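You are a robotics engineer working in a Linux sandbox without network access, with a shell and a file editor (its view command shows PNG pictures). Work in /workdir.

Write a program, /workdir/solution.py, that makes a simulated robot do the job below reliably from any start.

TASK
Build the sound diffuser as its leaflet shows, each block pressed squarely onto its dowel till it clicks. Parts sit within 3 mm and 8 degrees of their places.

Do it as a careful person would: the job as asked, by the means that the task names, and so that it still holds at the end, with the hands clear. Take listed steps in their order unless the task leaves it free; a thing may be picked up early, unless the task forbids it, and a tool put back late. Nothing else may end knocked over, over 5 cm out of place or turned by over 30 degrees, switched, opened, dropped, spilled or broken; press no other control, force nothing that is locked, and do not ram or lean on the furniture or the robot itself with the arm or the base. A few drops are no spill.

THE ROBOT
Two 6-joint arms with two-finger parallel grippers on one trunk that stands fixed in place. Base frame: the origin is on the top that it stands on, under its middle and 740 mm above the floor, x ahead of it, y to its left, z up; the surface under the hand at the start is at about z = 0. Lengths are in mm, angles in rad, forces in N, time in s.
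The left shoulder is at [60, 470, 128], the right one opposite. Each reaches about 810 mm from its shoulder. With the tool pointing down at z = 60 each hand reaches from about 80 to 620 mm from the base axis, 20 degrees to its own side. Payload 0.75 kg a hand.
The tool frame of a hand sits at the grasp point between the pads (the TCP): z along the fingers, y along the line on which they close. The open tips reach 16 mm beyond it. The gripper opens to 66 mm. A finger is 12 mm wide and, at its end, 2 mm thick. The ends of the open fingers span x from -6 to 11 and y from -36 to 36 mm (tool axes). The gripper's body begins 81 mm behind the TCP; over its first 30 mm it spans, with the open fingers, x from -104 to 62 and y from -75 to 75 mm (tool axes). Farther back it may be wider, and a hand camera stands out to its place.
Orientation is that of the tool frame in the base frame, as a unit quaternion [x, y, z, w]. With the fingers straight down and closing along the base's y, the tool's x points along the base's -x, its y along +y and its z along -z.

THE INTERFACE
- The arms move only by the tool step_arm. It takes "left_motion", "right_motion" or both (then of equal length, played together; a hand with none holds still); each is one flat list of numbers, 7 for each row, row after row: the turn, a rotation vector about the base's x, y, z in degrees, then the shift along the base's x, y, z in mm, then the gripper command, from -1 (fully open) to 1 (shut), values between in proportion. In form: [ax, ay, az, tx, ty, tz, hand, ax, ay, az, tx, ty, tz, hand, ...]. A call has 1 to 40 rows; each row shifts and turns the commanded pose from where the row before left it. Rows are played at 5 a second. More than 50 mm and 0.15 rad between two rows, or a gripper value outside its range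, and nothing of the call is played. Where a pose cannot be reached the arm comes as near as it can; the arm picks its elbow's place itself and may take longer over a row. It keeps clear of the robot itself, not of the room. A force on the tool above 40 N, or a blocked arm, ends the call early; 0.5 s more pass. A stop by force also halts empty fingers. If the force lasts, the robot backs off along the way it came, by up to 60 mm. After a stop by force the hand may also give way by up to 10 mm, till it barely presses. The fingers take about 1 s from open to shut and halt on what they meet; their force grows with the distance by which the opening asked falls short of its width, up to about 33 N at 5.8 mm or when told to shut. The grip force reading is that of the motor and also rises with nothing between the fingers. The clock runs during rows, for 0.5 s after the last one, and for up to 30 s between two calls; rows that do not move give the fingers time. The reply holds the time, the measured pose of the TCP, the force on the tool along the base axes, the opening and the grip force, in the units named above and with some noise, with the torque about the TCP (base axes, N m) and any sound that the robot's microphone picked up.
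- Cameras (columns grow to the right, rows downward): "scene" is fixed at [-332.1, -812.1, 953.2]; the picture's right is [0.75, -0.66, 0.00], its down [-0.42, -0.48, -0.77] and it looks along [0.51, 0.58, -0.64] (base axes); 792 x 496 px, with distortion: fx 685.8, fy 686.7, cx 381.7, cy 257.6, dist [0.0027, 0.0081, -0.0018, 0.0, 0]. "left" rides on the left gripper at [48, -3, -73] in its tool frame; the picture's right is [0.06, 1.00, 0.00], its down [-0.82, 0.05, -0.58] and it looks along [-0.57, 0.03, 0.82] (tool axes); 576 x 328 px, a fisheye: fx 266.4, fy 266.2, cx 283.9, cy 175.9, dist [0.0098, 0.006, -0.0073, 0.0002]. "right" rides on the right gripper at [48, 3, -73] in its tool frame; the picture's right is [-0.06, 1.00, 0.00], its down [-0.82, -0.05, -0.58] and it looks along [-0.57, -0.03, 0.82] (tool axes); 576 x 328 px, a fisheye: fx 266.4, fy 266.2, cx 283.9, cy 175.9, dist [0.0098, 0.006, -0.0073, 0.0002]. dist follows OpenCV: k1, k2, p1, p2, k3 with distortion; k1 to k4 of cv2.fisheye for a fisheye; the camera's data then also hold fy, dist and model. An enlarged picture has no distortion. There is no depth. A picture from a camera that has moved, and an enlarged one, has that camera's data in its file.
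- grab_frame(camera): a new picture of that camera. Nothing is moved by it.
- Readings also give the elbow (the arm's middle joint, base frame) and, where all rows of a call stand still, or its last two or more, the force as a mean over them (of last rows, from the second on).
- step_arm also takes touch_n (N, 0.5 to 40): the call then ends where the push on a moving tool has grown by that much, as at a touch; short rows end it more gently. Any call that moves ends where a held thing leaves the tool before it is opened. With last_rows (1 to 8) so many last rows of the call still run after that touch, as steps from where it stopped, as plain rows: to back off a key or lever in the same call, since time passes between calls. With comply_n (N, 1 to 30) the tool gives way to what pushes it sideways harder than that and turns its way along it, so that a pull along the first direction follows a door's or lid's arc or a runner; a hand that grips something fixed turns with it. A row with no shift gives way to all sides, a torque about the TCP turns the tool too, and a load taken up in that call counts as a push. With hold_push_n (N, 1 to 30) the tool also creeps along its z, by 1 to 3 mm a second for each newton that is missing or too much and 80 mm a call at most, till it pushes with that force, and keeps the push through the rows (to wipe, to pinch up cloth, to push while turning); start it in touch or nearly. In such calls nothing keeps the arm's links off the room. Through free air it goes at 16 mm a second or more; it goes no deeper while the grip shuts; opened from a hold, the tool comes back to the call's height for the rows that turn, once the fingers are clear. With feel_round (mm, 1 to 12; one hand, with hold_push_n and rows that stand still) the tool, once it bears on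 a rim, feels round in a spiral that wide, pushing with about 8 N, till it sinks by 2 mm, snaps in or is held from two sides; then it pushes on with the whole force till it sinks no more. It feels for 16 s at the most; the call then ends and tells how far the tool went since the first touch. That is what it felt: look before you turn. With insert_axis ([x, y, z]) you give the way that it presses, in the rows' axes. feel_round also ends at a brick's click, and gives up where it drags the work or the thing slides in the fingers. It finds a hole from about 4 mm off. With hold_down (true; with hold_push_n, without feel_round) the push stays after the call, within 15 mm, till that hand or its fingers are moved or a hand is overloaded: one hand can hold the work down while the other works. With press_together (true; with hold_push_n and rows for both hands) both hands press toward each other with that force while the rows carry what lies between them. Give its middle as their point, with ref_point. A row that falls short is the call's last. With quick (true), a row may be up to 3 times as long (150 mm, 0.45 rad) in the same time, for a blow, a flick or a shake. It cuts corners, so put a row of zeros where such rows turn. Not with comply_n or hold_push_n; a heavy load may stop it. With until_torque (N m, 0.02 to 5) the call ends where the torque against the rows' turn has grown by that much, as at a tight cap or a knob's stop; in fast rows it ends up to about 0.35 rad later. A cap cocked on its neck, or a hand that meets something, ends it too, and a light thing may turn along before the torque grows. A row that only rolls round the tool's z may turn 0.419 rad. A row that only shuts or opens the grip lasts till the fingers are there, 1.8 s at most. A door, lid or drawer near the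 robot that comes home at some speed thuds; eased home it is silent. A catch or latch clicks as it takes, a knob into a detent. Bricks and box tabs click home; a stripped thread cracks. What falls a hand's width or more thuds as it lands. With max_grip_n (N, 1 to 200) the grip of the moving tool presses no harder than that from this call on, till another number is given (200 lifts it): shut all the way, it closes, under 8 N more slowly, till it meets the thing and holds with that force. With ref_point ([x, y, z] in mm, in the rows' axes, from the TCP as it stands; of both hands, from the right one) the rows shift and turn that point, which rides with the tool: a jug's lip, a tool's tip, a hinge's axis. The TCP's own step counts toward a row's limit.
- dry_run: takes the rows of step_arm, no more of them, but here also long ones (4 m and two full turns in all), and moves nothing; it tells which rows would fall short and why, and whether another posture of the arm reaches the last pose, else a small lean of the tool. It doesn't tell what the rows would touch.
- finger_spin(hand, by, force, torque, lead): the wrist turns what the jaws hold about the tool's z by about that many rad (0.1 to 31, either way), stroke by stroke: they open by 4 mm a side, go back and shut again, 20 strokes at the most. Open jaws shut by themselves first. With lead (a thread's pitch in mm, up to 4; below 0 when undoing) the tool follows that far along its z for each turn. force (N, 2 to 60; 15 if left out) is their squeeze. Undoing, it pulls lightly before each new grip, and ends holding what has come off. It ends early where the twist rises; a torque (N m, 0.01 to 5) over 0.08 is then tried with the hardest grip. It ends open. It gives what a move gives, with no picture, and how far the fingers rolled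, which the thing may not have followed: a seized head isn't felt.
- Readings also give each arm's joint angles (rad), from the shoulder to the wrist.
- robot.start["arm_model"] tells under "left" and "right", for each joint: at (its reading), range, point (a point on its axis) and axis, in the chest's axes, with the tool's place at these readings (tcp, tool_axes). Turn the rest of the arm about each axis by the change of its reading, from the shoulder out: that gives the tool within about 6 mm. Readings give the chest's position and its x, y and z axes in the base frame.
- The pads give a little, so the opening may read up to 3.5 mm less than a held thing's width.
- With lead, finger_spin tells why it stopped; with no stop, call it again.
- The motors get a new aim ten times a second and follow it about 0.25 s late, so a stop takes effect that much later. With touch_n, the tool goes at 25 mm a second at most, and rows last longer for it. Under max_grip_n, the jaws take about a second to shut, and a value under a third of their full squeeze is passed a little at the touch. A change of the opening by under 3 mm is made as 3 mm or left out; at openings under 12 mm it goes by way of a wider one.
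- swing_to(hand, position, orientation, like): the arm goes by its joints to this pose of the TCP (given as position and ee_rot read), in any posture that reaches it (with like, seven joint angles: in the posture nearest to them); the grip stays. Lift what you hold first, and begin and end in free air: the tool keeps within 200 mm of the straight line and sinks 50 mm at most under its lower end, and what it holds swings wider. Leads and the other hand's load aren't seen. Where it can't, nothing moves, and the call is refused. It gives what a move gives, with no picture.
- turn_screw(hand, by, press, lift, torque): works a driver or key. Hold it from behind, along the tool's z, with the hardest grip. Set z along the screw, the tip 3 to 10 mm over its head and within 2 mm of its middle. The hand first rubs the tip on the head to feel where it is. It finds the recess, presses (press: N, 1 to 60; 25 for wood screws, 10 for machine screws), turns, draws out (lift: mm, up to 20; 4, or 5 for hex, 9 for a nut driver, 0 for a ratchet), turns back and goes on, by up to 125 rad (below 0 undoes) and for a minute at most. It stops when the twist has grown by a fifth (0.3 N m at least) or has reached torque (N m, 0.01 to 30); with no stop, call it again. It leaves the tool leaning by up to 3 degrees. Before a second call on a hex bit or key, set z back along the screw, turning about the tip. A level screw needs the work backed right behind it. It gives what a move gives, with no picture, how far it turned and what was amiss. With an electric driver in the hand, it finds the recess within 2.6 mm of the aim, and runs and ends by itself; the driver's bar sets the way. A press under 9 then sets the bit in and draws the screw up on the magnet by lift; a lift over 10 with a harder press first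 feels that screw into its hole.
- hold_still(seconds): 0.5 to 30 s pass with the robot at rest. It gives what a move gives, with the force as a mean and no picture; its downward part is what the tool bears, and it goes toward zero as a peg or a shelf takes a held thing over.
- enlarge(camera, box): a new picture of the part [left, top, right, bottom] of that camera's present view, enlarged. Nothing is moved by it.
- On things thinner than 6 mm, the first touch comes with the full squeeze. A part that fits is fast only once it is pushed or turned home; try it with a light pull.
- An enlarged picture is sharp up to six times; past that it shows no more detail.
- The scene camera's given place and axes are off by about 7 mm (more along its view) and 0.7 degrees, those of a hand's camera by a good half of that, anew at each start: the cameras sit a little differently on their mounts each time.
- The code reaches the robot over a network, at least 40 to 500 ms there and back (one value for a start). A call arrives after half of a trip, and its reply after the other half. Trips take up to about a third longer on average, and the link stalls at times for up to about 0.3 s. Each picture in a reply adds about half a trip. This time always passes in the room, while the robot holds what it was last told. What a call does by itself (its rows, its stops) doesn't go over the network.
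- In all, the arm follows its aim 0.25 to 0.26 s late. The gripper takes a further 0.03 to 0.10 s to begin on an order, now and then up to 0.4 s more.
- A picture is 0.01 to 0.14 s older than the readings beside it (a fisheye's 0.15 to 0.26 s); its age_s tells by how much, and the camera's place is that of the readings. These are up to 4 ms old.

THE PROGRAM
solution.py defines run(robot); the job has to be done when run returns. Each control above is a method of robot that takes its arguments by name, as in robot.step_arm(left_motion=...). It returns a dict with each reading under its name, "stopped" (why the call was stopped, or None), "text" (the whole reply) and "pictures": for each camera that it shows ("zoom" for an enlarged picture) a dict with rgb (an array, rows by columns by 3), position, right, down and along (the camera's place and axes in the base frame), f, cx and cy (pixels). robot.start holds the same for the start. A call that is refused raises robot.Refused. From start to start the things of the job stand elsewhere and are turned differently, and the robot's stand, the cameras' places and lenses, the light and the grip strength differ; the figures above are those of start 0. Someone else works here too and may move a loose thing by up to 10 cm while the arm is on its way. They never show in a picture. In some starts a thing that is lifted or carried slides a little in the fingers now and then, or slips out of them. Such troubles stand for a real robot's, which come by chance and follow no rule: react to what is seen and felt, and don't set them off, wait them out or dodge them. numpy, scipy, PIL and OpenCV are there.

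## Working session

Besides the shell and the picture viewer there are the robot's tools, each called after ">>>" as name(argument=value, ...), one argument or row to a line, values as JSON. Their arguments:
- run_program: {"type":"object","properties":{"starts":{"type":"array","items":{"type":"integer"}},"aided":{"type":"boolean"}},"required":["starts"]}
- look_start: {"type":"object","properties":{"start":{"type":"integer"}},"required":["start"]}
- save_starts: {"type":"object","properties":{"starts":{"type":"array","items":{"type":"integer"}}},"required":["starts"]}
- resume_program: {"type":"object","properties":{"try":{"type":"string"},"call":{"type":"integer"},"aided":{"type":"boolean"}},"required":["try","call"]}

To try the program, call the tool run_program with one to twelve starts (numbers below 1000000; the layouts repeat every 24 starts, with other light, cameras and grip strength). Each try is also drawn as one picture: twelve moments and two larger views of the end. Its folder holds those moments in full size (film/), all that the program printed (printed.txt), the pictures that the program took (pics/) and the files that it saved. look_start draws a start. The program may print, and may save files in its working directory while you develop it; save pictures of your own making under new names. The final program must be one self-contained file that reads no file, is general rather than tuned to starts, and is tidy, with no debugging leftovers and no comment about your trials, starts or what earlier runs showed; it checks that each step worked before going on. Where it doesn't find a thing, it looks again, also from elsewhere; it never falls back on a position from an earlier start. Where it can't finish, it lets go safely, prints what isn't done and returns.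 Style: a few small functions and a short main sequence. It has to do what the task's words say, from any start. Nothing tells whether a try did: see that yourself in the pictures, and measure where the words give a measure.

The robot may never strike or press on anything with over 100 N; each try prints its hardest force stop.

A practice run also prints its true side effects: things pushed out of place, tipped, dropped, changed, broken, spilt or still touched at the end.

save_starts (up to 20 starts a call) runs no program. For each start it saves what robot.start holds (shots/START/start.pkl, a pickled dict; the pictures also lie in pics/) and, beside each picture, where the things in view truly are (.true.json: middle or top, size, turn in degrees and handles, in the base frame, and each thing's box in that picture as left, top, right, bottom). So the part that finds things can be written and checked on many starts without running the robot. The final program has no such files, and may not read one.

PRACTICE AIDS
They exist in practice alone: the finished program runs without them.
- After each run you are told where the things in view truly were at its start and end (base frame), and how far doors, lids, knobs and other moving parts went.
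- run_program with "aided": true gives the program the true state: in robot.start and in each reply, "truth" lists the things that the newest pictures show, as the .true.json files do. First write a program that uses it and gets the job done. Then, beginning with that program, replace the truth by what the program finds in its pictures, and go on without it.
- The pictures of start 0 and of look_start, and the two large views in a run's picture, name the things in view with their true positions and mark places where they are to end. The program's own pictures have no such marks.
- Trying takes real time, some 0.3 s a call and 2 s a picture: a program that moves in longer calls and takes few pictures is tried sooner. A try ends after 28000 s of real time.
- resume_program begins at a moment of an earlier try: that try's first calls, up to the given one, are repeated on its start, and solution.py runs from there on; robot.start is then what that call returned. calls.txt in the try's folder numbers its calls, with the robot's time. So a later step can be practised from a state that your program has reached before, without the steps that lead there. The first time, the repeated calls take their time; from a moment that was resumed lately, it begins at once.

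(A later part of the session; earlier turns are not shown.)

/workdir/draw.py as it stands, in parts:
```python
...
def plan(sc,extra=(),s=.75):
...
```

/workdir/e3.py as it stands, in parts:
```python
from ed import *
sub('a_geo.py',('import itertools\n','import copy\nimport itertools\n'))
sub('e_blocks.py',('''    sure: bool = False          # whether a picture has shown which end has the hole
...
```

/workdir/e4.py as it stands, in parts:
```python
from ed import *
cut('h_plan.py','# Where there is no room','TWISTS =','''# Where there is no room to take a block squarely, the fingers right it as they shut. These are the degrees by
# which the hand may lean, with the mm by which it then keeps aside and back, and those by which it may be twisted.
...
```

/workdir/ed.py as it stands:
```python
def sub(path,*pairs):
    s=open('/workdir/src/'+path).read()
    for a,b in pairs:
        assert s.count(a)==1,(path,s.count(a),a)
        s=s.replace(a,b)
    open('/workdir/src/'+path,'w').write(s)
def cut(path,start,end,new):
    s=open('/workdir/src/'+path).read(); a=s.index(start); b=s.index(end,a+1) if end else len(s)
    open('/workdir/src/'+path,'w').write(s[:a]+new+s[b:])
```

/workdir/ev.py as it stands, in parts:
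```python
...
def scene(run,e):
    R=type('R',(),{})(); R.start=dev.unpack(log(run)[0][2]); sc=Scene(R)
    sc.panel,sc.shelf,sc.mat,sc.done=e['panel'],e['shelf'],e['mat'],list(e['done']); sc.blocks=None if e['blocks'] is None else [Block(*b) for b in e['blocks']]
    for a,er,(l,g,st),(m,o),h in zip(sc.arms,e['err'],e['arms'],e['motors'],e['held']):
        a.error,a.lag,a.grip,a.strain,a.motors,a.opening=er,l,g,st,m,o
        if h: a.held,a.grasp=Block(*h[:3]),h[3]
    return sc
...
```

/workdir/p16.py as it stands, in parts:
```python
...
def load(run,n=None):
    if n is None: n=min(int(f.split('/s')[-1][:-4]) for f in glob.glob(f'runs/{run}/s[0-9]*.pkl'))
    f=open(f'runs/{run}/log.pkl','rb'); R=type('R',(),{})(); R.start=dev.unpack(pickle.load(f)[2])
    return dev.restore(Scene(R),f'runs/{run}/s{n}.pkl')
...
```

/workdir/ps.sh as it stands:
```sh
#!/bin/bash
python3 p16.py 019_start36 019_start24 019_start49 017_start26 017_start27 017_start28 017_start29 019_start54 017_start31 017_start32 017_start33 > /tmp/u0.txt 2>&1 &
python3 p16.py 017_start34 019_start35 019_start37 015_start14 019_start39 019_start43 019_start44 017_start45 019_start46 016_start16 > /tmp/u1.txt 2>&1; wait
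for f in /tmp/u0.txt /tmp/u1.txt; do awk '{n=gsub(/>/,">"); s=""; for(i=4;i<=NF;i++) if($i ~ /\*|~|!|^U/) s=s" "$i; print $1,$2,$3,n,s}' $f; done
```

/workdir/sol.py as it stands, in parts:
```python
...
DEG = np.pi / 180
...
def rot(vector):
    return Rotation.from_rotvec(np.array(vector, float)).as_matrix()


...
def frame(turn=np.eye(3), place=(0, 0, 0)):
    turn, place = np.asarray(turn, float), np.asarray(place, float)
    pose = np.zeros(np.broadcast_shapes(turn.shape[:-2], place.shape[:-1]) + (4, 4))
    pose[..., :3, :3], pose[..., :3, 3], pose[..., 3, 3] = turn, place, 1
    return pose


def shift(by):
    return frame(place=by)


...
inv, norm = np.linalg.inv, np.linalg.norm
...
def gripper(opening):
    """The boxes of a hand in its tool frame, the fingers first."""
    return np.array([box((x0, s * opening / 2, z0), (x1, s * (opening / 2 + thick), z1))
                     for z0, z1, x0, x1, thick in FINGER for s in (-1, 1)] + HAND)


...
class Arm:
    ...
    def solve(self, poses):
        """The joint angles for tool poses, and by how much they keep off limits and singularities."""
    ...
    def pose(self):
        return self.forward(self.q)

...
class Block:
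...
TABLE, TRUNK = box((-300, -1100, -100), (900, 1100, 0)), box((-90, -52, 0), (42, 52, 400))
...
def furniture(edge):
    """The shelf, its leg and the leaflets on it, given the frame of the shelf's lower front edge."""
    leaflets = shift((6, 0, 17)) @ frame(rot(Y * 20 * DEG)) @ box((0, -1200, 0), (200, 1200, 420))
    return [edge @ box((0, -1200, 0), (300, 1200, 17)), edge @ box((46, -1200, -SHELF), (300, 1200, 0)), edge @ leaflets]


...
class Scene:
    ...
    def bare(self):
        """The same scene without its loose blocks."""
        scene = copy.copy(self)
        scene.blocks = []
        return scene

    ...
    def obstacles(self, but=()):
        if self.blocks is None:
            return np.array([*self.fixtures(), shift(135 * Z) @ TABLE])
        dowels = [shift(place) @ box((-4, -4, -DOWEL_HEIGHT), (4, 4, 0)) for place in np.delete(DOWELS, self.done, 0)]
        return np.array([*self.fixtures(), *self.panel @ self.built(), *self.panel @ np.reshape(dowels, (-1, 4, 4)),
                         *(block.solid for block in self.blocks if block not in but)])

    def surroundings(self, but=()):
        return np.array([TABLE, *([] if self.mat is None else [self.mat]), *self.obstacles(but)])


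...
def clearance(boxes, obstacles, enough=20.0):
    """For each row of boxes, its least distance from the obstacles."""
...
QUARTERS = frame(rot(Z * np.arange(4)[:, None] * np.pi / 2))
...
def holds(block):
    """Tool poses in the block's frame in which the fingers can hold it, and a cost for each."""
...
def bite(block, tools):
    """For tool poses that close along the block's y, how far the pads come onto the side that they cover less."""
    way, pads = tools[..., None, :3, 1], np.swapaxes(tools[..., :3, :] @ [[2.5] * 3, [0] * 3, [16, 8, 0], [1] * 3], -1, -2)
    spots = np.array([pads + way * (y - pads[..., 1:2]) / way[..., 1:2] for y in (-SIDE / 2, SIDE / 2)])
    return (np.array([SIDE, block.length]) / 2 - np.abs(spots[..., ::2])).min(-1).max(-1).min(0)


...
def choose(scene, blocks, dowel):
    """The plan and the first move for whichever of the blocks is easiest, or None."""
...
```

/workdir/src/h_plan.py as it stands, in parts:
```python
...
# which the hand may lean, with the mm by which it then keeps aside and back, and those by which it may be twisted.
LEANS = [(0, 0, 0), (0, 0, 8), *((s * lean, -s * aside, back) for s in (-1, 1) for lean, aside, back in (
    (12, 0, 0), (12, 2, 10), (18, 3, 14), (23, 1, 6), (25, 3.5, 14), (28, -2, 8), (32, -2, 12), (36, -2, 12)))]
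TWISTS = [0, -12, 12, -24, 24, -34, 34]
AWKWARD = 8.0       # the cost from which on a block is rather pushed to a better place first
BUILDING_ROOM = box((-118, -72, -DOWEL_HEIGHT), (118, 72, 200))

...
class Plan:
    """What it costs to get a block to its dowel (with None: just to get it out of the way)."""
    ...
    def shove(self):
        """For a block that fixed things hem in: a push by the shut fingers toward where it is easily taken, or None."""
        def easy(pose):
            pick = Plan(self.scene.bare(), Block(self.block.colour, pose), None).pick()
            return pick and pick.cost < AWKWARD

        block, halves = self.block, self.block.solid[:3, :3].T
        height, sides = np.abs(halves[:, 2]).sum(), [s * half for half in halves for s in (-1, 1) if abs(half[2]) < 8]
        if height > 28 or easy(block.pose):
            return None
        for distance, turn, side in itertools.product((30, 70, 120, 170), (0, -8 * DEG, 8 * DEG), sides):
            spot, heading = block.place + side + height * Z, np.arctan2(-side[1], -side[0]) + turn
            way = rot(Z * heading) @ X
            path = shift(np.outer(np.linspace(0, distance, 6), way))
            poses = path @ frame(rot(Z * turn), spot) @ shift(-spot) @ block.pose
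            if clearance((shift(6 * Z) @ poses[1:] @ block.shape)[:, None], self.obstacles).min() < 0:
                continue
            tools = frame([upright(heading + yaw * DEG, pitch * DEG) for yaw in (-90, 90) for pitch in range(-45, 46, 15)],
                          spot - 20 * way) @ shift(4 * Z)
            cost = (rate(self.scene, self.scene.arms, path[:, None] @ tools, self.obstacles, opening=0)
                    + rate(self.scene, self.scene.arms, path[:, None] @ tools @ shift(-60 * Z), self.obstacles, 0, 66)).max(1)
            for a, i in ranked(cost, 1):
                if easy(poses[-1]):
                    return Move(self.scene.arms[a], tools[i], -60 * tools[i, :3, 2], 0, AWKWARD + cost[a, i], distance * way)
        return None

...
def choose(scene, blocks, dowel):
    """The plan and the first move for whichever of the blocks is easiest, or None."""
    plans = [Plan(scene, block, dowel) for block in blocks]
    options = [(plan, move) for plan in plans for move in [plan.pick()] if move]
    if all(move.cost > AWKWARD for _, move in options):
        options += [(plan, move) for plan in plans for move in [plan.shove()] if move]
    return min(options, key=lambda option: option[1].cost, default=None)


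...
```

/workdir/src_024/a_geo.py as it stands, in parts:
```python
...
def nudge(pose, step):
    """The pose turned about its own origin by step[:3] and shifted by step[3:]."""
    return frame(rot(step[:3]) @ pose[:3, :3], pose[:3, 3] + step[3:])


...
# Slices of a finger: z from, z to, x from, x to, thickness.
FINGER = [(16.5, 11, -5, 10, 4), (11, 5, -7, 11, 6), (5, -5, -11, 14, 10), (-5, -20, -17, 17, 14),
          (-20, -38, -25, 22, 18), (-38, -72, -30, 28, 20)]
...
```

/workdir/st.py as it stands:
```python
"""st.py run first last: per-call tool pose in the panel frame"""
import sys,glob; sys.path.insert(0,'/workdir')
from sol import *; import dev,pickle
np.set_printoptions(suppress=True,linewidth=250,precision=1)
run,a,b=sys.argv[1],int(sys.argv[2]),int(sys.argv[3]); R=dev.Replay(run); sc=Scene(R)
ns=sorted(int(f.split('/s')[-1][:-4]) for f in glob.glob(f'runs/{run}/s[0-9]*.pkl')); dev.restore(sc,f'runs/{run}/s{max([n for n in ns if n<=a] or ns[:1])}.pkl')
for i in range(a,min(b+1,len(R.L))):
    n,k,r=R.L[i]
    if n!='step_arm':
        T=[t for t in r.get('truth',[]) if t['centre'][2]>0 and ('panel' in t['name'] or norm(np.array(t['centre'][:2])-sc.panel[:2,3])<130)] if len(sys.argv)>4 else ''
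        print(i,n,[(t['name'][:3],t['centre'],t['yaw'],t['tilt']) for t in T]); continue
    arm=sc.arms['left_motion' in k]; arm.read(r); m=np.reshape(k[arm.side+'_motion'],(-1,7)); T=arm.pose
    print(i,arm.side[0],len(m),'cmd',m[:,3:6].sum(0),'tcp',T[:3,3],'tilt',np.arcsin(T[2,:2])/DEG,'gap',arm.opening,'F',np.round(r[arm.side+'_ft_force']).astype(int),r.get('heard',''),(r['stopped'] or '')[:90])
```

```bash
cd /workdir; cat runs/025_start41/out.txt; sed -n 1,200p runs/025_start41/calls.txt | tail -20; python3 st.py 025_start41 80 110 2>&1 | head -50
```

```text
80 URGENT black [509.9 -79.5  31.8]
80 --- dowel 5 white sim 182 real 22 cpu 22
80 PUSH right black [509.9 -79.5  31.8] tilt -45/0 [ -3.7 -69.9   0. ] cost 8.5
84  confirm [-0.1  2.  -0.6 -0.8]
102 empty_hands
136  panel q0.59 [-0.2  0.7 -0.1  0.2 -0.1 -0.4]
136  panel q0.60 [-0.1  0.4 -0.1  2.9 -1.8 -0.6]
136  panel q0.30 [-0.1  0.1 -0.3  2.9  2.1  0.3]
136 survey 15 of 15 rss 289
136 --- dowel 5 white sim 298 real 238 cpu 72
138  hole 0.00
138 take left white S [263.6 137.9  23.7] tilt 0/0 open 66.0 cost 0.3 grasp [ 0.  0. 15.]
140  confirm [ 0.5 -0.2 -0.1 -0.3]
150  held q0.71 [ 1.6 -1.2  0.2  0.5] gap 43.2
150 seat [384.   10.2  56.5] tilt -1/0
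152  held q0.72 [-1.1  0.2 -0.1 -0. ] gap 43.2
153  panel q0.80 [-0.2 -0.   0.2 -0.4 -0.1 -1.1]
168  stall 1.5 from call 162 off [-0.6  0.2  1.5]
168  lowered True in 15 [-0.1 -0.5 -0.1 -0.7  0.2  1.5]
170  press 14 calls 2 clicked True dz -1.2
172 empty_hands
173 empty_hands
173 empty_hands
175 >>> Not done: the red block in row 1, place 1 is not on its dowel.
175 >>> Not done: the yellow block in row 1, place 2 is not on its dowel.
175 >>> Not done: the black block in row 1, place 3 is not on its dowel.
175 >>> Not done: the white block in row 1, place 4 is not on its dowel.
175 >>> Not done: the teal block in row 1, place 5 is not on its dowel.
175 >>> Not done: the black block in row 2, place 2 is not on its dowel.
175 >>> Not done: the teal block in row 2, place 3 is not on its dowel.
175 >>> Not done: the red block in row 2, place 4 is not on its dowel.
175 >>> Not done: the yellow block in row 2, place 5 is not on its dowel.
175 >>> Not done: the teal block in row 3, place 1 is not on its dowel.
175 >>> Not done: the white block in row 3, place 2 is not on its dowel.
175 >>> Not done: the yellow block in row 3, place 3 is not on its dowel.
175 >>> Not done: the black block in row 3, place 4 is not on its dowel.
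175 >>> Not done: the red block in row 3, place 5 is not on its dowel.
175 >>> 1 of 15 blocks have clicked home.
156 362.1 s step_arm
157 363.3 s step_arm
158 364.6 s step_arm
159 365.8 s step_arm
160 367.1 s step_arm
161 368.3 s step_arm
162 369.5 s step_arm
163 370.8 s step_arm
164 372.0 s step_arm
165 373.3 s step_arm
166 374.5 s step_arm
167 375.7 s step_arm
168 377.0 s step_arm
169 378.8 s step_arm
170 380.7 s step_arm
171 382.3 s step_arm
172 384.2 s step_arm
173 385.8 s step_arm
174 392.9 s step_arm
175 394.1 s step_arm
80 enlarge []
81 r 3 cmd [0. 0. 0.] tcp [ 266.4 -441.7  302.9] tilt [-0.4  0.5] gap 0.0 F [-3 -1 -2]  
82 l 8 cmd [ 40.6 179.6 -26. ] tcp [268.3 437.5 305.2] tilt [-0.9 -0.4] gap 66.0 F [ 4 -2  3]  
83 r 22 cmd [ 207.9  446.4 -198.7] tcp [477.3  -1.6  96.3] tilt [-44.7  -0.4] gap 0.0 F [ -9 -15   0]  
84 enlarge []
85 r 2 cmd [-0.3 -2.7 -7.5] tcp [478.7  -0.6  94.4] tilt [-45.4   0.8] gap 0.0 F [1 2 4]  
86 r 2 cmd [10.2 -5.6 -6.6] tcp [485.5  -7.2  83.5] tilt [-45.   -0.4] gap 0.0 F [-5 -9  1]  
87 r 2 cmd [ 7.4  3.2 -6.6] tcp [492.   -2.9  75.7] tilt [-44.9   0.3] gap 0.0 F [ -8 -13   1]  
88 r 2 cmd [ 8.2 -1.6 -5.7] tcp [499.1  -4.   68.6] tilt [-44.7  -0.2] gap 0.0 F [-10 -15   1]  
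89 r 2 cmd [ 7.9 -0.7 -6. ] tcp [507.1  -5.2  61.9] tilt [-44.8  -0.1] gap 0.0 F [-11 -15   0]  
90 r 2 cmd [ 7.3  0.1 -6.7] tcp [513.9  -5.   54.9] tilt [-45.3  -0.1] gap 0.0 F [-11 -15   1]  
91 r 2 cmd [ 4.5 -1.2 -4.7] tcp [517.8  -5.   50.6] tilt [-45.1   0.1] gap 0.0 F [-11 -17   1]  
92 r 2 cmd [ 0.7 -9.4 10.8] tcp [518.8 -12.7  49. ] tilt [-44.7  -0.2] gap 0.0 F [11 18 -3]  
93 r 2 cmd [ -1.2 -10.    0.8] tcp [517.7 -22.6  51.1] tilt [-45.2   0.4] gap 0.0 F [11 18 -2]  
94 r 2 cmd [ -0.5 -10.   -1.3] tcp [516.6 -31.2  52.3] tilt [-45.    0.1] gap 0.0 F [10 15 -3]  
95 r 2 cmd [  0.2 -10.   -2.3] tcp [515.6 -39.7  52.8] tilt [-45.1   0.3] gap 0.0 F [ 8 15 -1]  
96 r 2 cmd [ 0.8 -9.9 -2.8] tcp [516.  -48.3  52.6] tilt [-45.3   0.1] gap 0.0 F [ 8 13  0]  
97 r 2 cmd [-0.2 -9.9 -2.6] tcp [516.5 -58.   51.8] tilt [-45.    0.2] gap 0.0 F [ 8 13  0]  
98 r 2 cmd [ -1.2 -10.   -2. ] tcp [515.6 -66.7  50.5] tilt [-45.2  -0.3] gap 0.0 F [ 7 12  0]  
99 r 2 cmd [ -0.8 -10.   -0.6] tcp [516.3 -82.3  44.4] tilt [-44.5  -0.4] gap 0.0 F [ 9 12 -3]  
100 r 2 cmd [-2.1 -3.1  5.8] tcp [514.  -86.1  47.7] tilt [-44.7  -0.1] gap 0.0 F [ 9 12 -3]  
101 r 2 cmd [ -3.5   9.9 -10. ] tcp [512.9 -82.7  48.3] tilt [-44.8  -0.3] gap 0.0 F [ -7 -11   1]  
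102 r 7 cmd [-45.3   0.4  51.7] tcp [470.5 -77.9  93.4] tilt [-44.9  -0.3] gap 0.0 F [ 9 12 -3]  
103 r 3 cmd [0. 0. 0.] tcp [469.2 -78.   94.2] tilt [-44.7   0.1] gap 66.0 F [ 5  8 -2]  
104 r 13 cmd [-174.3  -38.5  200.1] tcp [ 296.9 -110.8  295.3] tilt [9.9 3. ] gap 66.0 F [-1  0 -6]  
105 enlarge []
106 r 6 cmd [-10.1 -17.5  25.4] tcp [ 288.6 -128.8  326. ] tilt [-17.7  -3.8] gap 66.0 F [ 7 11  7]  
107 enlarge []
108 r 9 cmd [128.6 -72.8 -21.8] tcp [ 411.9 -204.5  308. ] tilt [-3.6 -2.1] gap 66.0 F [-12 -10 -11]  
109 enlarge []
110 r 9 cmd [  37.2 -130.4    0.3] tcp [ 451.8 -332.9  304.4] tilt [4.2 0.1] gap 66.0 F [14  5  9]  
```

View /workdir/runs/025_start41/film.png

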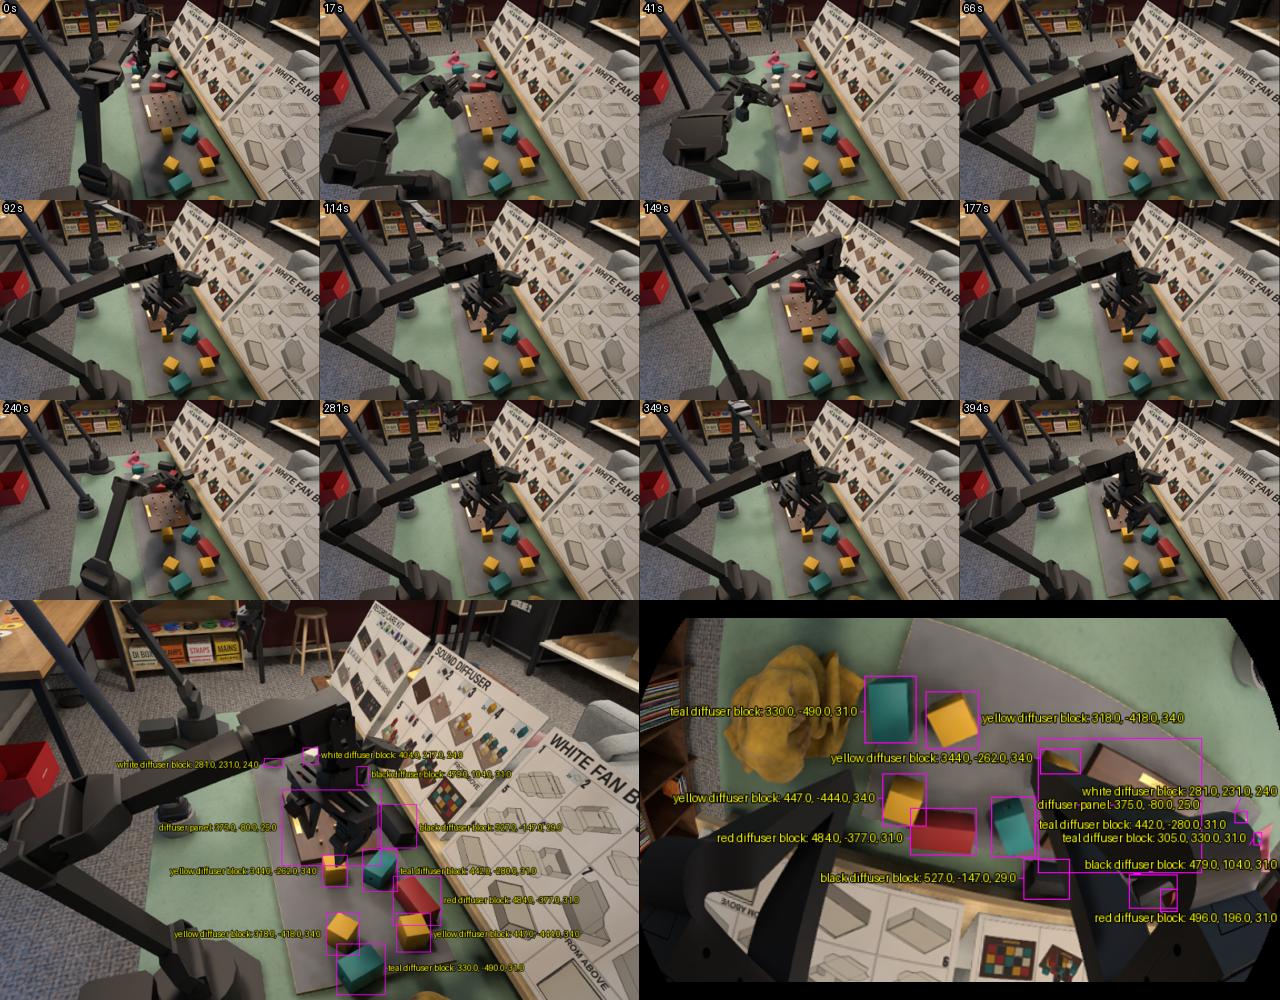

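```bash
cd /workdir; python3 p16.py 025_start41:136; cat > /tmp/a.py <<'EOF'
import sys; sys.path.insert(0,'/workdir')
from p16 import *
sc=load('025_start41',136)
print('mat',sc.mat[:3,3],'shelf',sc.shelf[:3,3], sc.shelf[1,0], sc.panel[:3,3])
for b in sc.blocks:
    if b.colour=='black':
        print(b.place,b.pose[:3,:3].T.round(2).tolist())
        c=choose(sc.bare(),[b],None); print(c and (c[1].cost,c[1].slide,c[1].arm.side,c[1].tool[:3,2]))
        later=sc.bare(); later.done=list(range(15)); c=choose(later,[b],None); print(c and (c[1].cost,c[1].slide,c[1].arm.side,c[1].tool[:3,2]))
sc=load('024_start41',80)
for b in sc.blocks:
    if b.colour=='black': print(b.place,b.pose[:3,:3].T.round(2).tolist())
EOF
python3 /tmp/a.py
```

```text
025_start41:136 1 60s |w5 Ls0>0 |w11 Ls-15>-15 |w3 Ls0>0 Rs0>0 |y1 Rs0>0 |y12 Rs0>0 |y9 Rs0>0 |t10 Ll15>-75 Ls0>0 |t7 Rl15>-75 Rs0>0 |t4 Rl15>-75 Rs0>0 |r0 Ll30>-60 Ls-15>-15 |r8 Rl0~12(4)>0 Rl45>-45 Rs0>0 |r14 Ll15>-75 Rs0>0 |b6 Ll15>-75 Rs-15>-15 |b2 Ll-15>-15 Ll45>-45 Rs-15>-15 |b13 **no black block is in sight and in reach**
mat [363.3 -83.2   4.5] shelf [540.   -4.7  85. ] -0.008726535498373935 [382.9 -81.9  40.7]
[480.2 101.9  31.5] [[0.01, 0.01, -1.0], [-0.63, -0.78, -0.01], [-0.78, 0.63, -0.0]]
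(np.float64(0.3248651881919066), (0, 0, 0), 'left', array([ 0.2, -0.2, -1. ]))
(np.float64(0.3248651881919066), (0, 0, 0), 'left', array([ 0.2, -0.2, -1. ]))
[501.  326.   32.5] [[0.0, 0.0, -1.0], [-0.57, -0.82, -0.0], [-0.82, 0.57, -0.0]]
(np.float64(0.12525792764542074), (0, 0, 0), 'left', array([ 0.2, -0.1, -1. ]))
(np.float64(0.12525792764542074), (0, 0, 0), 'left', array([ 0.2, -0.1, -1. ]))
[ 527.1 -149.3   28.9] [[-0.2, -0.01, -0.98], [-0.97, -0.14, 0.2], [-0.14, 0.99, 0.02]]
None
None
[480.  101.8  31.4] [[0.0, 0.01, -1.0], [-0.63, -0.78, -0.01], [-0.78, 0.63, 0.0]]
[501.  325.9  32.4] [[0.01, 0.0, -1.0], [-0.57, -0.82, -0.01], [-0.82, 0.57, -0.0]]
[509.9 -79.5  31.8] [[0.02, -0.01, -1.0], [-1.0, 0.05, -0.02], [0.05, 1.0, -0.01]]
```

```bash
cd /workdir; cat > /tmp/a.py <<'EOF'
import sys; sys.path.insert(0,'/workdir')
from p16 import *
for run,n in (('024_start41',80),('025_start41',136)):
  sc=load(run,n)
  b=[b for b in sc.blocks if b.colour=='black'][-1]
  sc=sc.bare()
  groups={'ground':[TABLE,sc.mat],'shelf':furniture(sc.shelf)[:1],'leaf':furniture(sc.shelf)[2:],'panel':sc.obstacles()[6:]}
  H,ex=holds(b); res=[]
  for twist in (0,-12,12,-24,24,-34,34):
   for lean in range(-60,61,4):
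    for aside in (-4,-2,0,2,4):
     for back in (0,4,8,12,16):
      tools=b.pose@QUARTERS[:,None]@H@frame(rot(X*lean*DEG))@shift((0,aside,-back))
      tools[...,:3,:3]=rot(Z*twist*DEG)@tools[...,:3,:3]
      ok=(bite(b,inv(b.pose@QUARTERS[:,None])@tools)>=4)&(tools[...,2,2]<-.3)
      T=tools[ok]
      if not len(T): continue
      for op in (50,56):
        G=T[:,None]@gripper(op)
        c=clearance(G,sc.surroundings(),12); i=np.argsort(-c)[:3]
        for j in i:
          own=clearance(G[j:j+1],[b.solid])[0]
          res.append((min(c[j],own),c[j],own,twist,lean,aside,back,op,T[j]))
  res.sort(key=lambda r:-r[0])
  print(run,b.place)
  for r in res[:12]:
    T=r[-1]; G=(T@gripper(r[-2]))[None]
    print(np.round(r[:-1],1),T[:3,3],T[:3,2].round(2).tolist(),{k:round(float(clearance(G,v)[0]),1) for k,v in groups.items()},[round(float(a.solve(T)[1]),2) for a in sc.arms])
EOF
time python3 /tmp/a.py
```

```text
024_start41 [509.9 -79.5  31.8]
[ 1.5  1.8  1.5  0.  24.  -2.  16.  56. ] [ 502.8 -118.1   52.4] [0.42, -0.03, -0.91] {'ground': 14.9, 'shelf': 1.8, 'leaf': 12.2, 'panel': 4.4} [0.5, -0.25]
[  1.5   1.9   1.5   0.  -24.    2.   16.   56. ] [ 502.8 -118.1   52.4] [0.42, -0.03, -0.91] {'ground': 14.9, 'shelf': 1.9, 'leaf': 12.3, 'panel': 4.4} [0.36, -0.25]
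[  1.5   1.5   1.5   0.  -24.    2.   16.   56. ] [ 502.5 -123.3   51.7] [0.43, 0.21, -0.88] {'ground': 13.9, 'shelf': 2.7, 'leaf': 11.5, 'panel': 1.5} [0.34, -0.25]
[ 1.5  1.7  1.5  0.  24.  -2.  16.  56. ] [ 503.1 -112.8   51.6] [0.41, -0.26, -0.87] {'ground': 13.9, 'shelf': 1.7, 'leaf': 11.9, 'panel': 1.9} [0.33, -0.25]
[  1.1   1.7   1.1   0.  -24.    2.   16.   56. ] [ 503.1 -112.8   51.6] [0.41, -0.26, -0.87] {'ground': 12.6, 'shelf': 1.7, 'leaf': 11.1, 'panel': 1.7} [0.33, -0.25]
[ 1.   3.3  1.   0.  24.   0.  16.  56. ] [ 501.  -118.    51.5] [0.42, -0.03, -0.91] {'ground': 14.1, 'shelf': 3.6, 'leaf': 14.2, 'panel': 3.3} [0.5, -0.25]
[ 1.  1.  1.  0. 24.  0. 16. 56.] [504.1 -60.   51.2] [0.42, -0.03, -0.91] {'ground': 13.7, 'shelf': 1.0, 'leaf': 12.1, 'panel': 3.2} [0.32, -0.25]
[  1.    1.2   1.    0.  -24.    0.   16.   56. ] [504.1 -60.   51.2] [0.42, -0.03, -0.91] {'ground': 13.7, 'shelf': 1.2, 'leaf': 12.2, 'panel': 3.2} [0.32, -0.25]
[  1.    3.3   1.    0.  -24.    0.   16.   56. ] [ 501.  -118.    51.5] [0.42, -0.03, -0.91] {'ground': 14.0, 'shelf': 3.7, 'leaf': 14.3, 'panel': 3.3} [0.36, -0.25]
[  0.8   1.4   0.8  12.  -28.    2.   16.   56. ] [ 501.5 -123.2   51.3] [0.44, 0.3, -0.85] {'ground': 12.1, 'shelf': 2.1, 'leaf': 13.1, 'panel': 1.4} [0.21, -0.25]
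[ 0.7  0.7  1.5  0.  24.  -2.  16.  56. ] [ 502.5 -123.3   51.7] [0.43, 0.21, -0.88] {'ground': 12.6, 'shelf': 2.6, 'leaf': 11.1, 'panel': 0.7} [0.34, -0.25]
[ 0.7  2.4  0.7  0.  28.  -2.  16.  56. ] [505.6 -45.3  50.8] [0.49, 0.2, -0.85] {'ground': 10.4, 'shelf': 2.4, 'leaf': 10.9, 'panel': 2.8} [0.44, -0.25]
025_start41 [ 527.1 -149.3   28.9]
[ -2.2  -2.   -2.2 -12.   40.    2.   12.   56. ] [ 514.7 -135.5   40.7] [0.61, 0.17, -0.77] {'ground': -1.6, 'shelf': -2.0, 'leaf': 10.7, 'panel': -1.3} [0.15, -0.25]
[ -2.2  -2.   -2.2 -12.   40.    2.   12.   56. ] [ 512.  -115.6   41.2] [0.61, 0.17, -0.77] {'ground': -1.2, 'shelf': -0.0, 'leaf': 12.7, 'panel': -2.0} [0.19, -0.25]
[ -2.2  -1.9  -2.2 -12.  -40.   -2.   12.   56. ] [ 514.7 -135.5   40.7] [0.61, 0.17, -0.77] {'ground': -1.9, 'shelf': -1.7, 'leaf': 11.0, 'panel': -1.3} [0.15, -0.25]
[ -2.2  -2.   -2.2 -12.  -40.   -2.   12.   56. ] [ 512.  -115.6   41.2] [0.61, 0.17, -0.77] {'ground': -1.5, 'shelf': 0.3, 'leaf': 12.9, 'panel': -2.0} [0.19, -0.25]
[ -2.3  -2.3  -1.6   0.  -12.    4.   16.   50. ] [ 523.4 -109.8   35. ] [0.28, -0.91, -0.31] {'ground': -2.3, 'shelf': 3.7, 'leaf': 10.8, 'panel': -1.8} [-0.3, 0.03]
[ -2.3  -2.3   1.4   0.  -12.    4.   16.   56. ] [ 523.4 -109.8   35. ] [0.28, -0.91, -0.31] {'ground': -2.3, 'shelf': 3.7, 'leaf': 10.8, 'panel': -1.8} [-0.3, 0.03]
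[-2.3 -1.3 -2.3 12.  40.   2.  12.  56. ] [ 513.8 -128.8   40.9] [0.62, 0.03, -0.78] {'ground': -1.3, 'shelf': -0.5, 'leaf': 13.6, 'panel': -0.6} [0.16, -0.25]
[ -2.9  -2.9  -2.9   0.  -12.   -2.   12.   56. ] [ 518.9 -115.5   34.6] [0.28, -0.91, -0.31] {'ground': -2.7, 'shelf': 4.8, 'leaf': 14.8, 'panel': -2.9} [-0.3, 0.03]
[ -2.9  -2.9  -0.4   0.  -12.    2.   12.   50. ] [520.  -94.3  34.5] [0.28, -0.91, -0.31] {'ground': -2.8, 'shelf': 4.8, 'leaf': 14.0, 'panel': -2.9} [-0.3, 0.09]
[ -2.9  -2.9   2.5   0.  -12.    2.   12.   56. ] [520.  -94.3  34.5] [0.28, -0.91, -0.31] {'ground': -2.8, 'shelf': 4.8, 'leaf': 14.0, 'panel': -2.9} [-0.3, 0.09]
[ -2.9  -2.9  -1.5   0.  -12.   -2.   12.   50. ] [516.2 -95.6  35. ] [0.28, -0.91, -0.31] {'ground': -2.3, 'shelf': 4.8, 'leaf': 17.6, 'panel': -4.4} [-0.29, 0.1]
[ -2.9  -2.9   1.5   0.  -12.   -2.   12.   56. ] [516.2 -95.6  35. ] [0.28, -0.91, -0.31] {'ground': -2.3, 'shelf': 4.8, 'leaf': 17.6, 'panel': -4.4} [-0.29, 0.1]
real	1m48.293s
user	1m48.247s
sys	0m0.136s
```

```bash
cd /workdir
python3 - <<'EOF'
import sys; sys.path.insert(0,'/workdir')
from ed import *
cut('a_geo.py','FINGER = [','HAND = ','''FINGER = [(16.5, 11, -5, 10, 4), (11, 5, -7, 11, 6), (5, 0, -9, 13, 8), (0, -8, -12, 15, 10.5), (-8, -20, -17, 17, 14),
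          (-20, -28, -21, 20, 15.6), (-28, -38, -25, 23, 17.6), (-38, -72, -30, 28, 20)]
''')
cut('h_plan.py','LEANS = ','TWISTS','''LEANS = [(0, 0, 0), (0, 0, 8), *((s * lean, -s * aside, back) for s in (-1, 1) for lean, aside, back in (
    (12, 0, 0), (12, 0.5, 10), (18, 1, 14), (24, -0.5, 7), (24, 1, 14), (28, 0, 12), (32, -1, 12), (36, -2, 12)))]
''')
sub('h_plan.py',
("AWKWARD = 8.0       # the cost from which on a block is rather pushed to a better place first\n","PUSH_COST = 20.0    # a block is pushed to a better place only if there is no way to take it\n"),
("""        def easy(pose):
            pick = Plan(self.scene.bare(), Block(self.block.colour, pose), None).pick()
            return pick and pick.cost < AWKWARD
""","""        def cost_at(pose):
            pick = Plan(self.scene.bare(), Block(self.block.colour, pose), None).pick()
            return pick.cost if pick else np.inf
"""),
("height > 28 or easy(block.pose)","height > 28 or cost_at(block.pose) < np.inf"),
("if easy(poses[-1]):","if cost_at(poses[-1]) < 8:"),
("AWKWARD + cost[a, i]","PUSH_COST + cost[a, i]"),
("""    if all(move.cost > AWKWARD for _, move in options):
        options += [(plan, move) for plan in plans for move in [plan.shove()] if move]
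""","""    options = options or [(plan, move) for plan in plans for move in [plan.shove()] if move]
"""))
EOF
./build.sh; cat > /tmp/a.py <<'EOF'
import sys; sys.path.insert(0,'/workdir')
from p16 import *
sc=load('024_start41',80)
b=[b for b in sc.blocks if b.colour=='black'][-1]; P=b.pose
for dx in (-12,-8,-4,-2,0,2,4,6):
  for yaw in (0,-3,-8):
    b.pose=nudge(P,np.array([0,0,yaw*DEG,dx,0,0]))
    t=time.time(); m=Plan(sc,b,None).pick()
    if m:
        G=(m.tool@gripper(m.opening))[None]
        print(dx,yaw,m.arm.side,'%.1f'%m.cost,m.opening,m.tool[:3,3],m.tool[:3,2].round(2).tolist(),'room %.1f own %.1f'%(clearance(G,sc.surroundings(but=[b]))[0],clearance(G,[b.solid])[0]),'%.1fs'%(time.time()-t))
    else: print(dx,yaw,None)
EOF
python3 /tmp/a.py
```

```text
-12 0 right 4.6 54.0 [496.3 -40.2  50.1] [0.32, -0.02, -0.95] room 1.1 own 1.8 0.3s
-12 -3 None
-12 -8 None
-8 0 right 4.2 54.0 [500.3 -40.2  50.1] [0.32, -0.02, -0.95] room 2.8 own 1.8 0.3s
-8 -3 right 4.2 56.0 [501.8 -45.   49.5] [0.35, 0.2, -0.92] room 2.2 own 1.6 0.3s
-8 -8 None
-4 0 right 4.2 56.0 [ 500.1 -118.1   50.6] [0.32, -0.02, -0.95] room 2.1 own 2.8 0.3s
-4 -3 right 4.5 54.0 [ 498.1 -117.8   50.6] [0.32, -0.04, -0.95] room 2.0 own 1.8 0.3s
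-4 -8 right 6.2 58.0 [503.7 -64.4  49.2] [0.46, 0.15, -0.88] room 2.0 own 1.7 0.5s
-2 0 right 4.3 54.0 [ 502.1 -118.1   50.6] [0.32, -0.02, -0.95] room 2.6 own 1.8 0.3s
-2 -3 right 4.3 56.0 [ 500.1 -117.8   50.6] [0.32, -0.04, -0.95] room 1.8 own 2.8 0.3s
-2 -8 right 4.5 54.0 [ 496.8 -117.    50.6] [0.32, -0.07, -0.95] room 1.7 own 1.8 0.3s
0 0 right 5.8 58.0 [ 502.7 -118.1   50.1] [0.42, -0.03, -0.91] room 2.7 own 2.6 0.8s
0 -3 right 4.4 56.0 [ 501.6 -122.6   50. ] [0.35, 0.2, -0.92] room 1.7 own 1.8 0.3s
0 -8 right 4.5 54.0 [ 498.8 -117.    50.6] [0.32, -0.07, -0.95] room 2.0 own 1.8 0.3s
2 0 right 6.0 56.0 [ 504.7 -118.1   50.1] [0.42, -0.03, -0.91] room 2.3 own 1.6 0.7s
2 -3 right 5.9 58.0 [ 502.7 -117.6   50.1] [0.42, -0.05, -0.91] room 2.4 own 2.6 0.5s
2 -8 right 4.4 56.0 [ 499.9 -121.7   50. ] [0.36, 0.17, -0.92] room 1.8 own 1.8 0.3s
4 0 right 7.2 58.0 [ 505.9 -118.    47.5] [0.48, -0.03, -0.88] room 1.5 own 1.5 1.0s
4 -3 right 6.1 58.0 [ 504.3 -122.3   49.6] [0.44, 0.19, -0.88] room 1.5 own 1.7 0.6s
4 -8 right 6.0 58.0 [ 501.5 -116.7   50.1] [0.41, -0.09, -0.91] room 2.0 own 2.6 0.5s
6 0 right 9.0 60.0 [509.5 -60.   46.2] [0.54, -0.03, -0.84] room 1.2 own 1.3 1.2s
6 -3 right 7.3 58.0 [ 505.9 -117.6   47.5] [0.48, -0.06, -0.88] room 1.1 own 1.5 0.8s
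6 -8 right 6.1 58.0 [ 502.6 -121.3   49.6] [0.46, 0.15, -0.88] room 1.3 own 1.7 0.5s
```

```bash
cd /workdir; python3 - <<'EOF'
import sys; sys.path.insert(0,'/workdir')
from ed import *
cut('h_plan.py','LEANS = ','TWISTS','''LEANS = [(0, 0, 0), (0, 0, 8), *((s * lean, -s * aside, back) for s in (-1, 1) for lean, aside, back in (
    (12, 0, 0), (12, 0.5, 10), (12, 1, 17), (18, 1, 14), (18, 1.5, 18), (24, -0.5, 7), (24, 1, 14), (28, 0, 12),
    (32, -1, 12), (36, -2, 12)))]
''')
EOF
./build.sh; sed -i 's/(-12,-8,-4,-2,0,2,4,6)/(-16,-12,-8,0)/' /tmp/a.py; python3 /tmp/a.py; python3 p16.py 024_start41:80
```

```text
-16 0 None
-16 -3 None
-16 -8 None
-12 0 right 3.3 56.0 [ 492.9 -118.2   53.8] [0.22, -0.02, -0.97] room 3.0 own 3.9 0.3s
-12 -3 None
-12 -8 None
-8 0 right 3.7 58.0 [ 496.9 -118.2   53.8] [0.22, -0.02, -0.97] room 1.2 own 4.9 0.3s
-8 -3 right 3.5 56.0 [ 494.9 -117.8   53.8] [0.22, -0.03, -0.97] room 2.2 own 3.9 0.3s
-8 -8 None
0 0 right 4.9 54.0 [ 503.  -123.9   53.8] [0.34, 0.22, -0.92] room 1.7 own 1.3 0.5s
0 -3 right 4.4 56.0 [ 501.6 -122.6   50. ] [0.35, 0.2, -0.92] room 1.7 own 1.8 0.3s
0 -8 right 3.4 56.0 [ 497.5 -127.8   51. ] [0.31, 0.43, -0.85] room 2.3 own 2.9 0.3s
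024_start41:80 0 42s Ub |w5 Rbl15~18(5)>15 Ls0>0 |w11 Ls0>0 |w3 Rs-30>-30 |y1 Rs0>0 |y12 Rs0>0 |y9 Rs0>0 |t10 Ll15>-75 Ls0>0 |t7 Rl15>-75 Rs0>0 |t4 Rl15>-75 Rs0>0 |r0 Ll30>-60 Ls-15>-15 |r8 Rl0~12(4)>0 Ll30>-60 Rs0>0 |r14 Ll15>-75 Rs0>0 |b6 Ll15>-75 Rs-15>-15 |b2 Ll-15>-15 Ll45>-45 Rs-15>-15 |b13 Rl0>0 Rl45>-45 Rs0>0
```

>>> resume_program(
  try="024_start41",
  call=80,
  aided=true,
)

```text
start 41: the program ran to its end; ended at 311 s after 72 calls; force stops 0; side effects: none; picture: runs/026_start41/film.png
truly, at the start (base frame, mm): diffuser panel middle [375.0, -80.0, 25.0], turned -90.0 degrees; red diffuser block middle [496.0, 196.0, 31.0], turned 8.0 degrees; yellow diffuser block middle [447.0, -444.0, 34.0], turned 178.0 degrees; black diffuser block middle [499.0, 328.0, 31.0], turned 51.0 degrees; white diffuser block middle [263.0, 139.0, 24.0], turned 1.0 degrees; teal diffuser block middle [442.0, -280.0, 31.0], turned 42.0 degrees; white diffuser block middle [404.0, 217.0, 24.0], turned -140.0 degrees; black diffuser block middle [510.0, -77.0, 31.0], turned -12.0 degrees; teal diffuser block middle [305.0, 330.0, 31.0], turned 116.0 degrees; red diffuser block middle [484.0, -377.0, 31.0], turned -65.0 degrees; yellow diffuser block middle [318.0, -418.0, 34.0], turned -136.0 degrees; teal diffuser block middle [330.0, -490.0, 31.0], turned -46.0 degrees; white diffuser block middle [281.0, 231.0, 24.0], turned 144.0 degrees; yellow diffuser block middle [344.0, -262.0, 34.0], turned 176.0 degrees; black diffuser block middle [479.0, 104.0, 31.0], turned 75.0 degrees; red diffuser block middle [385.0, 99.0, 31.0], turned -13.0 degrees
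truly, at the end (base frame, mm): diffuser panel middle [375.0, -80.0, 25.0], turned -90.0 degrees; red diffuser block middle [495.0, 196.0, 31.0], turned 8.0 degrees; yellow diffuser block middle [447.0, -444.0, 34.0], turned 178.0 degrees; black diffuser block middle [499.0, 328.0, 31.0], turned 52.0 degrees; white diffuser block middle [263.0, 139.0, 24.0], turned 1.0 degrees; teal diffuser block middle [442.0, -280.0, 31.0], turned 37.0 degrees; white diffuser block middle [383.0, 12.0, 42.0], turned -90.0 degrees; black diffuser block middle [167.0, -246.0, 22.0], turned 90.0 degrees; teal diffuser block middle [305.0, 330.0, 31.0], turned 118.0 degrees; red diffuser block middle [484.0, -377.0, 31.0], turned -70.0 degrees; yellow diffuser block middle [318.0, -418.0, 34.0], turned -136.0 degrees; teal diffuser block middle [330.0, -490.0, 31.0], turned -47.0 degrees; white diffuser block middle [281.0, 231.0, 24.0], turned 144.0 degrees; yellow diffuser block middle [344.0, -262.0, 34.0], turned 176.0 degrees; black diffuser block middle [479.0, 104.0, 31.0], turned 76.0 degrees; red diffuser block middle [385.0, 99.0, 31.0], turned -15.0 degrees
Not done: the red block in row 1, place 1 is not on its dowel.
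Not done: the yellow block in row 1, place 2 is not on its dowel.
Not done: the black block in row 1, place 3 is not on its dowel.
Not done: the white block in row 1, place 4 is not on its dowel.
Not done: the teal block in row 1, place 5 is not on its dowel.
Not done: the black block in row 2, place 2 is not on its dowel.
Not done: the teal block in row 2, place 3 is not on its dowel.
Not done: the red block in row 2, place 4 is not on its dowel.
Not done: the yellow block in row 2, place 5 is not on its dowel.
Not done: the teal block in row 3, place 1 is not on its dowel.
Not done: the white block in row 3, place 2 is not on its dowel.
Not done: the yellow block in row 3, place 3 is not on its dowel.
Not done: the black block in row 3, place 4 is not on its dowel.
Not done: the red block in row 3, place 5 is not on its dowel.
1 of 15 blocks have clicked home.
```

```bash
cd /workdir; grep -v "Not done" runs/026_start41/out.txt; python3 st.py 026_start41 80 110 2>&1 | head -32; ./ps.sh
```

```text
80 URGENT black [509.9 -79.5  31.8]
80 --- dowel 5 white sim 182 real 8 cpu 9
80 take right black L [509.9 -79.5  31.8] tilt 15/18 open 54.0 cost 4.9 grasp [37.7 -6.2 32.4]
84  confirm [ 0.3 -0.1  0.1 -0.8]
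94  held q0.81 [ 0.1  1.1  3.9 -0.7] gap 44.8
94 set_down [ 163.9 -246.4   22. ] tilt 15/4
96  held q0.71 [-2.  -2.   1.8  4. ] gap 44.0
108  stall 8.8 from call 102 off [0.5 0.1 8.8]
110 --- dowel 5 white sim 246 real 108 cpu 11
113  hole -0.00
113 take left white S [404.9 215.4  25. ] tilt 0/0 open 66.0 cost 0.3 grasp [ 0. -0. 10.]
115  confirm [ 0.6  0.2 -1.  -0.4]
125  held q0.77 [-0.7 -0.1  0.5  0.5] gap 43.2
125 seat [383.8  10.3  53.4] tilt 0/0
127  held q0.82 [ 0.9 -0.2 -0.4 -0.1] gap 43.2
128  panel q0.73 [-0.1 -0.  -0.   0.2 -0.  -0.7]
145  stall 1.6 from call 138 off [ 0.7 -0.5  1.6]
145  lowered True in 17 [-0.3 -0.1  0.2  0.7 -0.4  1.6]
147  press 14 calls 2 clicked True dz -1.4
149 empty_hands
150 empty_hands
150 empty_hands
152 >>> 1 of 15 blocks have clicked home.
80 enlarge []
81 r 3 cmd [0. 0. 0.] tcp [ 266.1 -441.3  302.8] tilt [-0.3  0.7] gap 54.0 F [-2 -2 -2]  
82 l 8 cmd [ 40.6 179.6 -26. ] tcp [268.9 437.5 305.3] tilt [-0.8 -0. ] gap 66.0 F [ 6 -3  5]  
83 r 23 cmd [ 220.9  326.6 -183.9] tcp [ 487.9 -121.6  111.1] tilt [14.5 18.3] gap 54.0 F [-10  -9   0]  
84 enlarge []
85 r 2 cmd [-3.9 -0.9  5.9] tcp [ 487.4 -118.6  111.1] tilt [14.9 18.6] gap 54.0 F [9 7 0]  
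86 r 2 cmd [  3.4  -6.9 -22.1] tcp [ 488.  -122.8  101.8] tilt [15.  18.2] gap 54.0 F [1 1 3]  
87 r 2 cmd [ 2.8  0.5 -9.6] tcp [ 490.2 -121.7   91.2] tilt [14.8 18.4] gap 54.0 F [1 3 4]  
88 r 2 cmd [ 3.4 -0.6 -9.2] tcp [ 491.5 -123.    79.7] tilt [14.1 17.9] gap 54.0 F [-2 -2  2]  
89 r 2 cmd [ 6.  -0.  -8.4] tcp [ 497.3 -122.3   71.2] tilt [14.8 18.2] gap 54.0 F [-2  0  2]  
90 r 2 cmd [ 3.5 -1.3 -9.4] tcp [ 501.6 -123.3   62.4] tilt [14.9 18.3] gap 54.0 F [0 1 4]  
91 r 2 cmd [ 1.8 -0.4 -9.3] tcp [ 501.6 -124.5   52.1] tilt [14.1 17.9] gap 54.0 F [-7 -4  2]  
92 r 3 cmd [0. 0. 0.] tcp [ 502.  -123.3   53.2] tilt [14.4 18.1] gap 45.2 F [-2 -1  4]  
93 r 6 cmd [-21.9   6.9  69.7] tcp [ 481.2 -123.1  102.3] tilt [13.5 17.5] gap 44.8 F [ 1  0 -7]  
94 enlarge []
95 r 40 cmd [-314.3  -82.2  -15.7] tcp [ 173.6 -200.   108.3] tilt [15.3  4.7] gap 44.0 F [ 4  8 -2]  
96 enlarge []
97 r 2 cmd [ -4.2  -1.1 -17.5] tcp [ 167.7 -201.6   96.1] tilt [16.7 -0. ] gap 44.0 F [1 2 3]  
98 r 2 cmd [  0.1   0.2 -10.1] tcp [ 167.7 -201.7   86.2] tilt [17.1 -0.3] gap 44.0 F [2 1 3]  
99 r 2 cmd [-1.   0.5 -9.8] tcp [ 167.5 -200.1   77.3] tilt [16.9 -0.3] gap 44.0 F [1 1 2]  
100 r 2 cmd [-1.  -1.3 -9.9] tcp [ 166.6 -202.1   67.3] tilt [16.7 -0.3] gap 44.0 F [2 0 3]  
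101 r 2 cmd [ -0.8   0.8 -10.1] tcp [ 165.9 -200.9   57. ] tilt [16.7 -0.2] gap 43.6 F [1 1 5]  
102 r 2 cmd [-0.1 -0.6 -5. ] tcp [ 165.5 -200.5   52.1] tilt [16.5 -0.2] gap 43.6 F [1 1 4]  
103 r 2 cmd [-0.6 -0.9 -3.2] tcp [ 164.5 -201.7   48.6] tilt [17.1 -0. ] gap 43.6 F [1 1 4]  
104 r 2 cmd [ 0.4  0.4 -2.7] tcp [ 164.5 -201.2   45.4] tilt [16.9 -0.3] gap 43.2 F [2 4 4]  
105 r 2 cmd [ 0.2 -0.1 -3. ] tcp [ 164.4 -200.9   43.6] tilt [16.5 -0.4] gap 43.2 F [0 2 5]  
106 r 2 cmd [ 2.7 -1.3 -3.2] tcp [ 164.6 -201.    41.8] tilt [16.6 -0.4] gap 43.2 F [-2  3 10]  
107 r 2 cmd [ 0.3 -0.3 -3.2] tcp [ 165.4 -201.2   40.9] tilt [16.7 -0.3] gap 43.2 F [-2 -4 14]  
108 r 2 cmd [0.  0.  0.2] tcp [ 165.4 -201.2   40.9] tilt [16.7 -0.3] gap 43.2 F [-4 -2 13]  
109 r 3 cmd [0. 0. 0.] tcp [ 165.4 -201.    40.7] tilt [16.6 -0.2] gap 66.0 F [0 2 0]  
110 r 7 cmd [ 5.3  1.5 75.8] tcp [ 170.3 -206.6  103.9] tilt [17.8  0. ] gap 66.0 F [-2  0 -6]  
019_start36 0 45s 30  Rl15~12(3)>-75 Ll-30~12(6)>-30 Ll0~12(8)>0 Rl1~18(7)>0
019_start24 0 48s 29  Rl0~12(5)>0 Ll0~12(5)>0
019_start49 0 49s 28  Ll15~12(6)>15 Ll30~12(5)>-60 Rl30~18(7)>30
017_start26 0 35s 23 
017_start27 0 39s 26  Ll15~15(8)>16
017_start28 0 35s 24  Rs15~12(3)>15 Ll15~12(4)>15
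017_start29 0 30s 24 
019_start54 0 39s 27  Ut Ltl30~12(4)>30
017_start31 0 34s 25 
017_start32 0 37s 29 
017_start33 0 34s 25  Rl30~12(6)>30
017_start34 0 24s 24  Ll15~12(5)>15
019_start35 0 43s 26  Ls0~12(3)>0 Rl-45~12(3)>45
019_start37 0 42s 28  Rl-30~12(6)>-30 Ll-30~12(5)>60
015_start14 0 50s 30 
019_start39 0 46s 28  Ll16~12(5)>15 Rl0~12(4)>0
019_start43 0 32s 22  Rl0~12(4)>0
019_start44 0 50s 26  Rl0~12(5)>0 Ll-30~12(3)>60
017_start45 0 36s 29  Ls-15~12(4)>-15 Rl0~12(5)>0
019_start46 0 33s 25  Rl-45~12(4)>45
016_start16 0 23s 21  Rs0~12(2)>0
```

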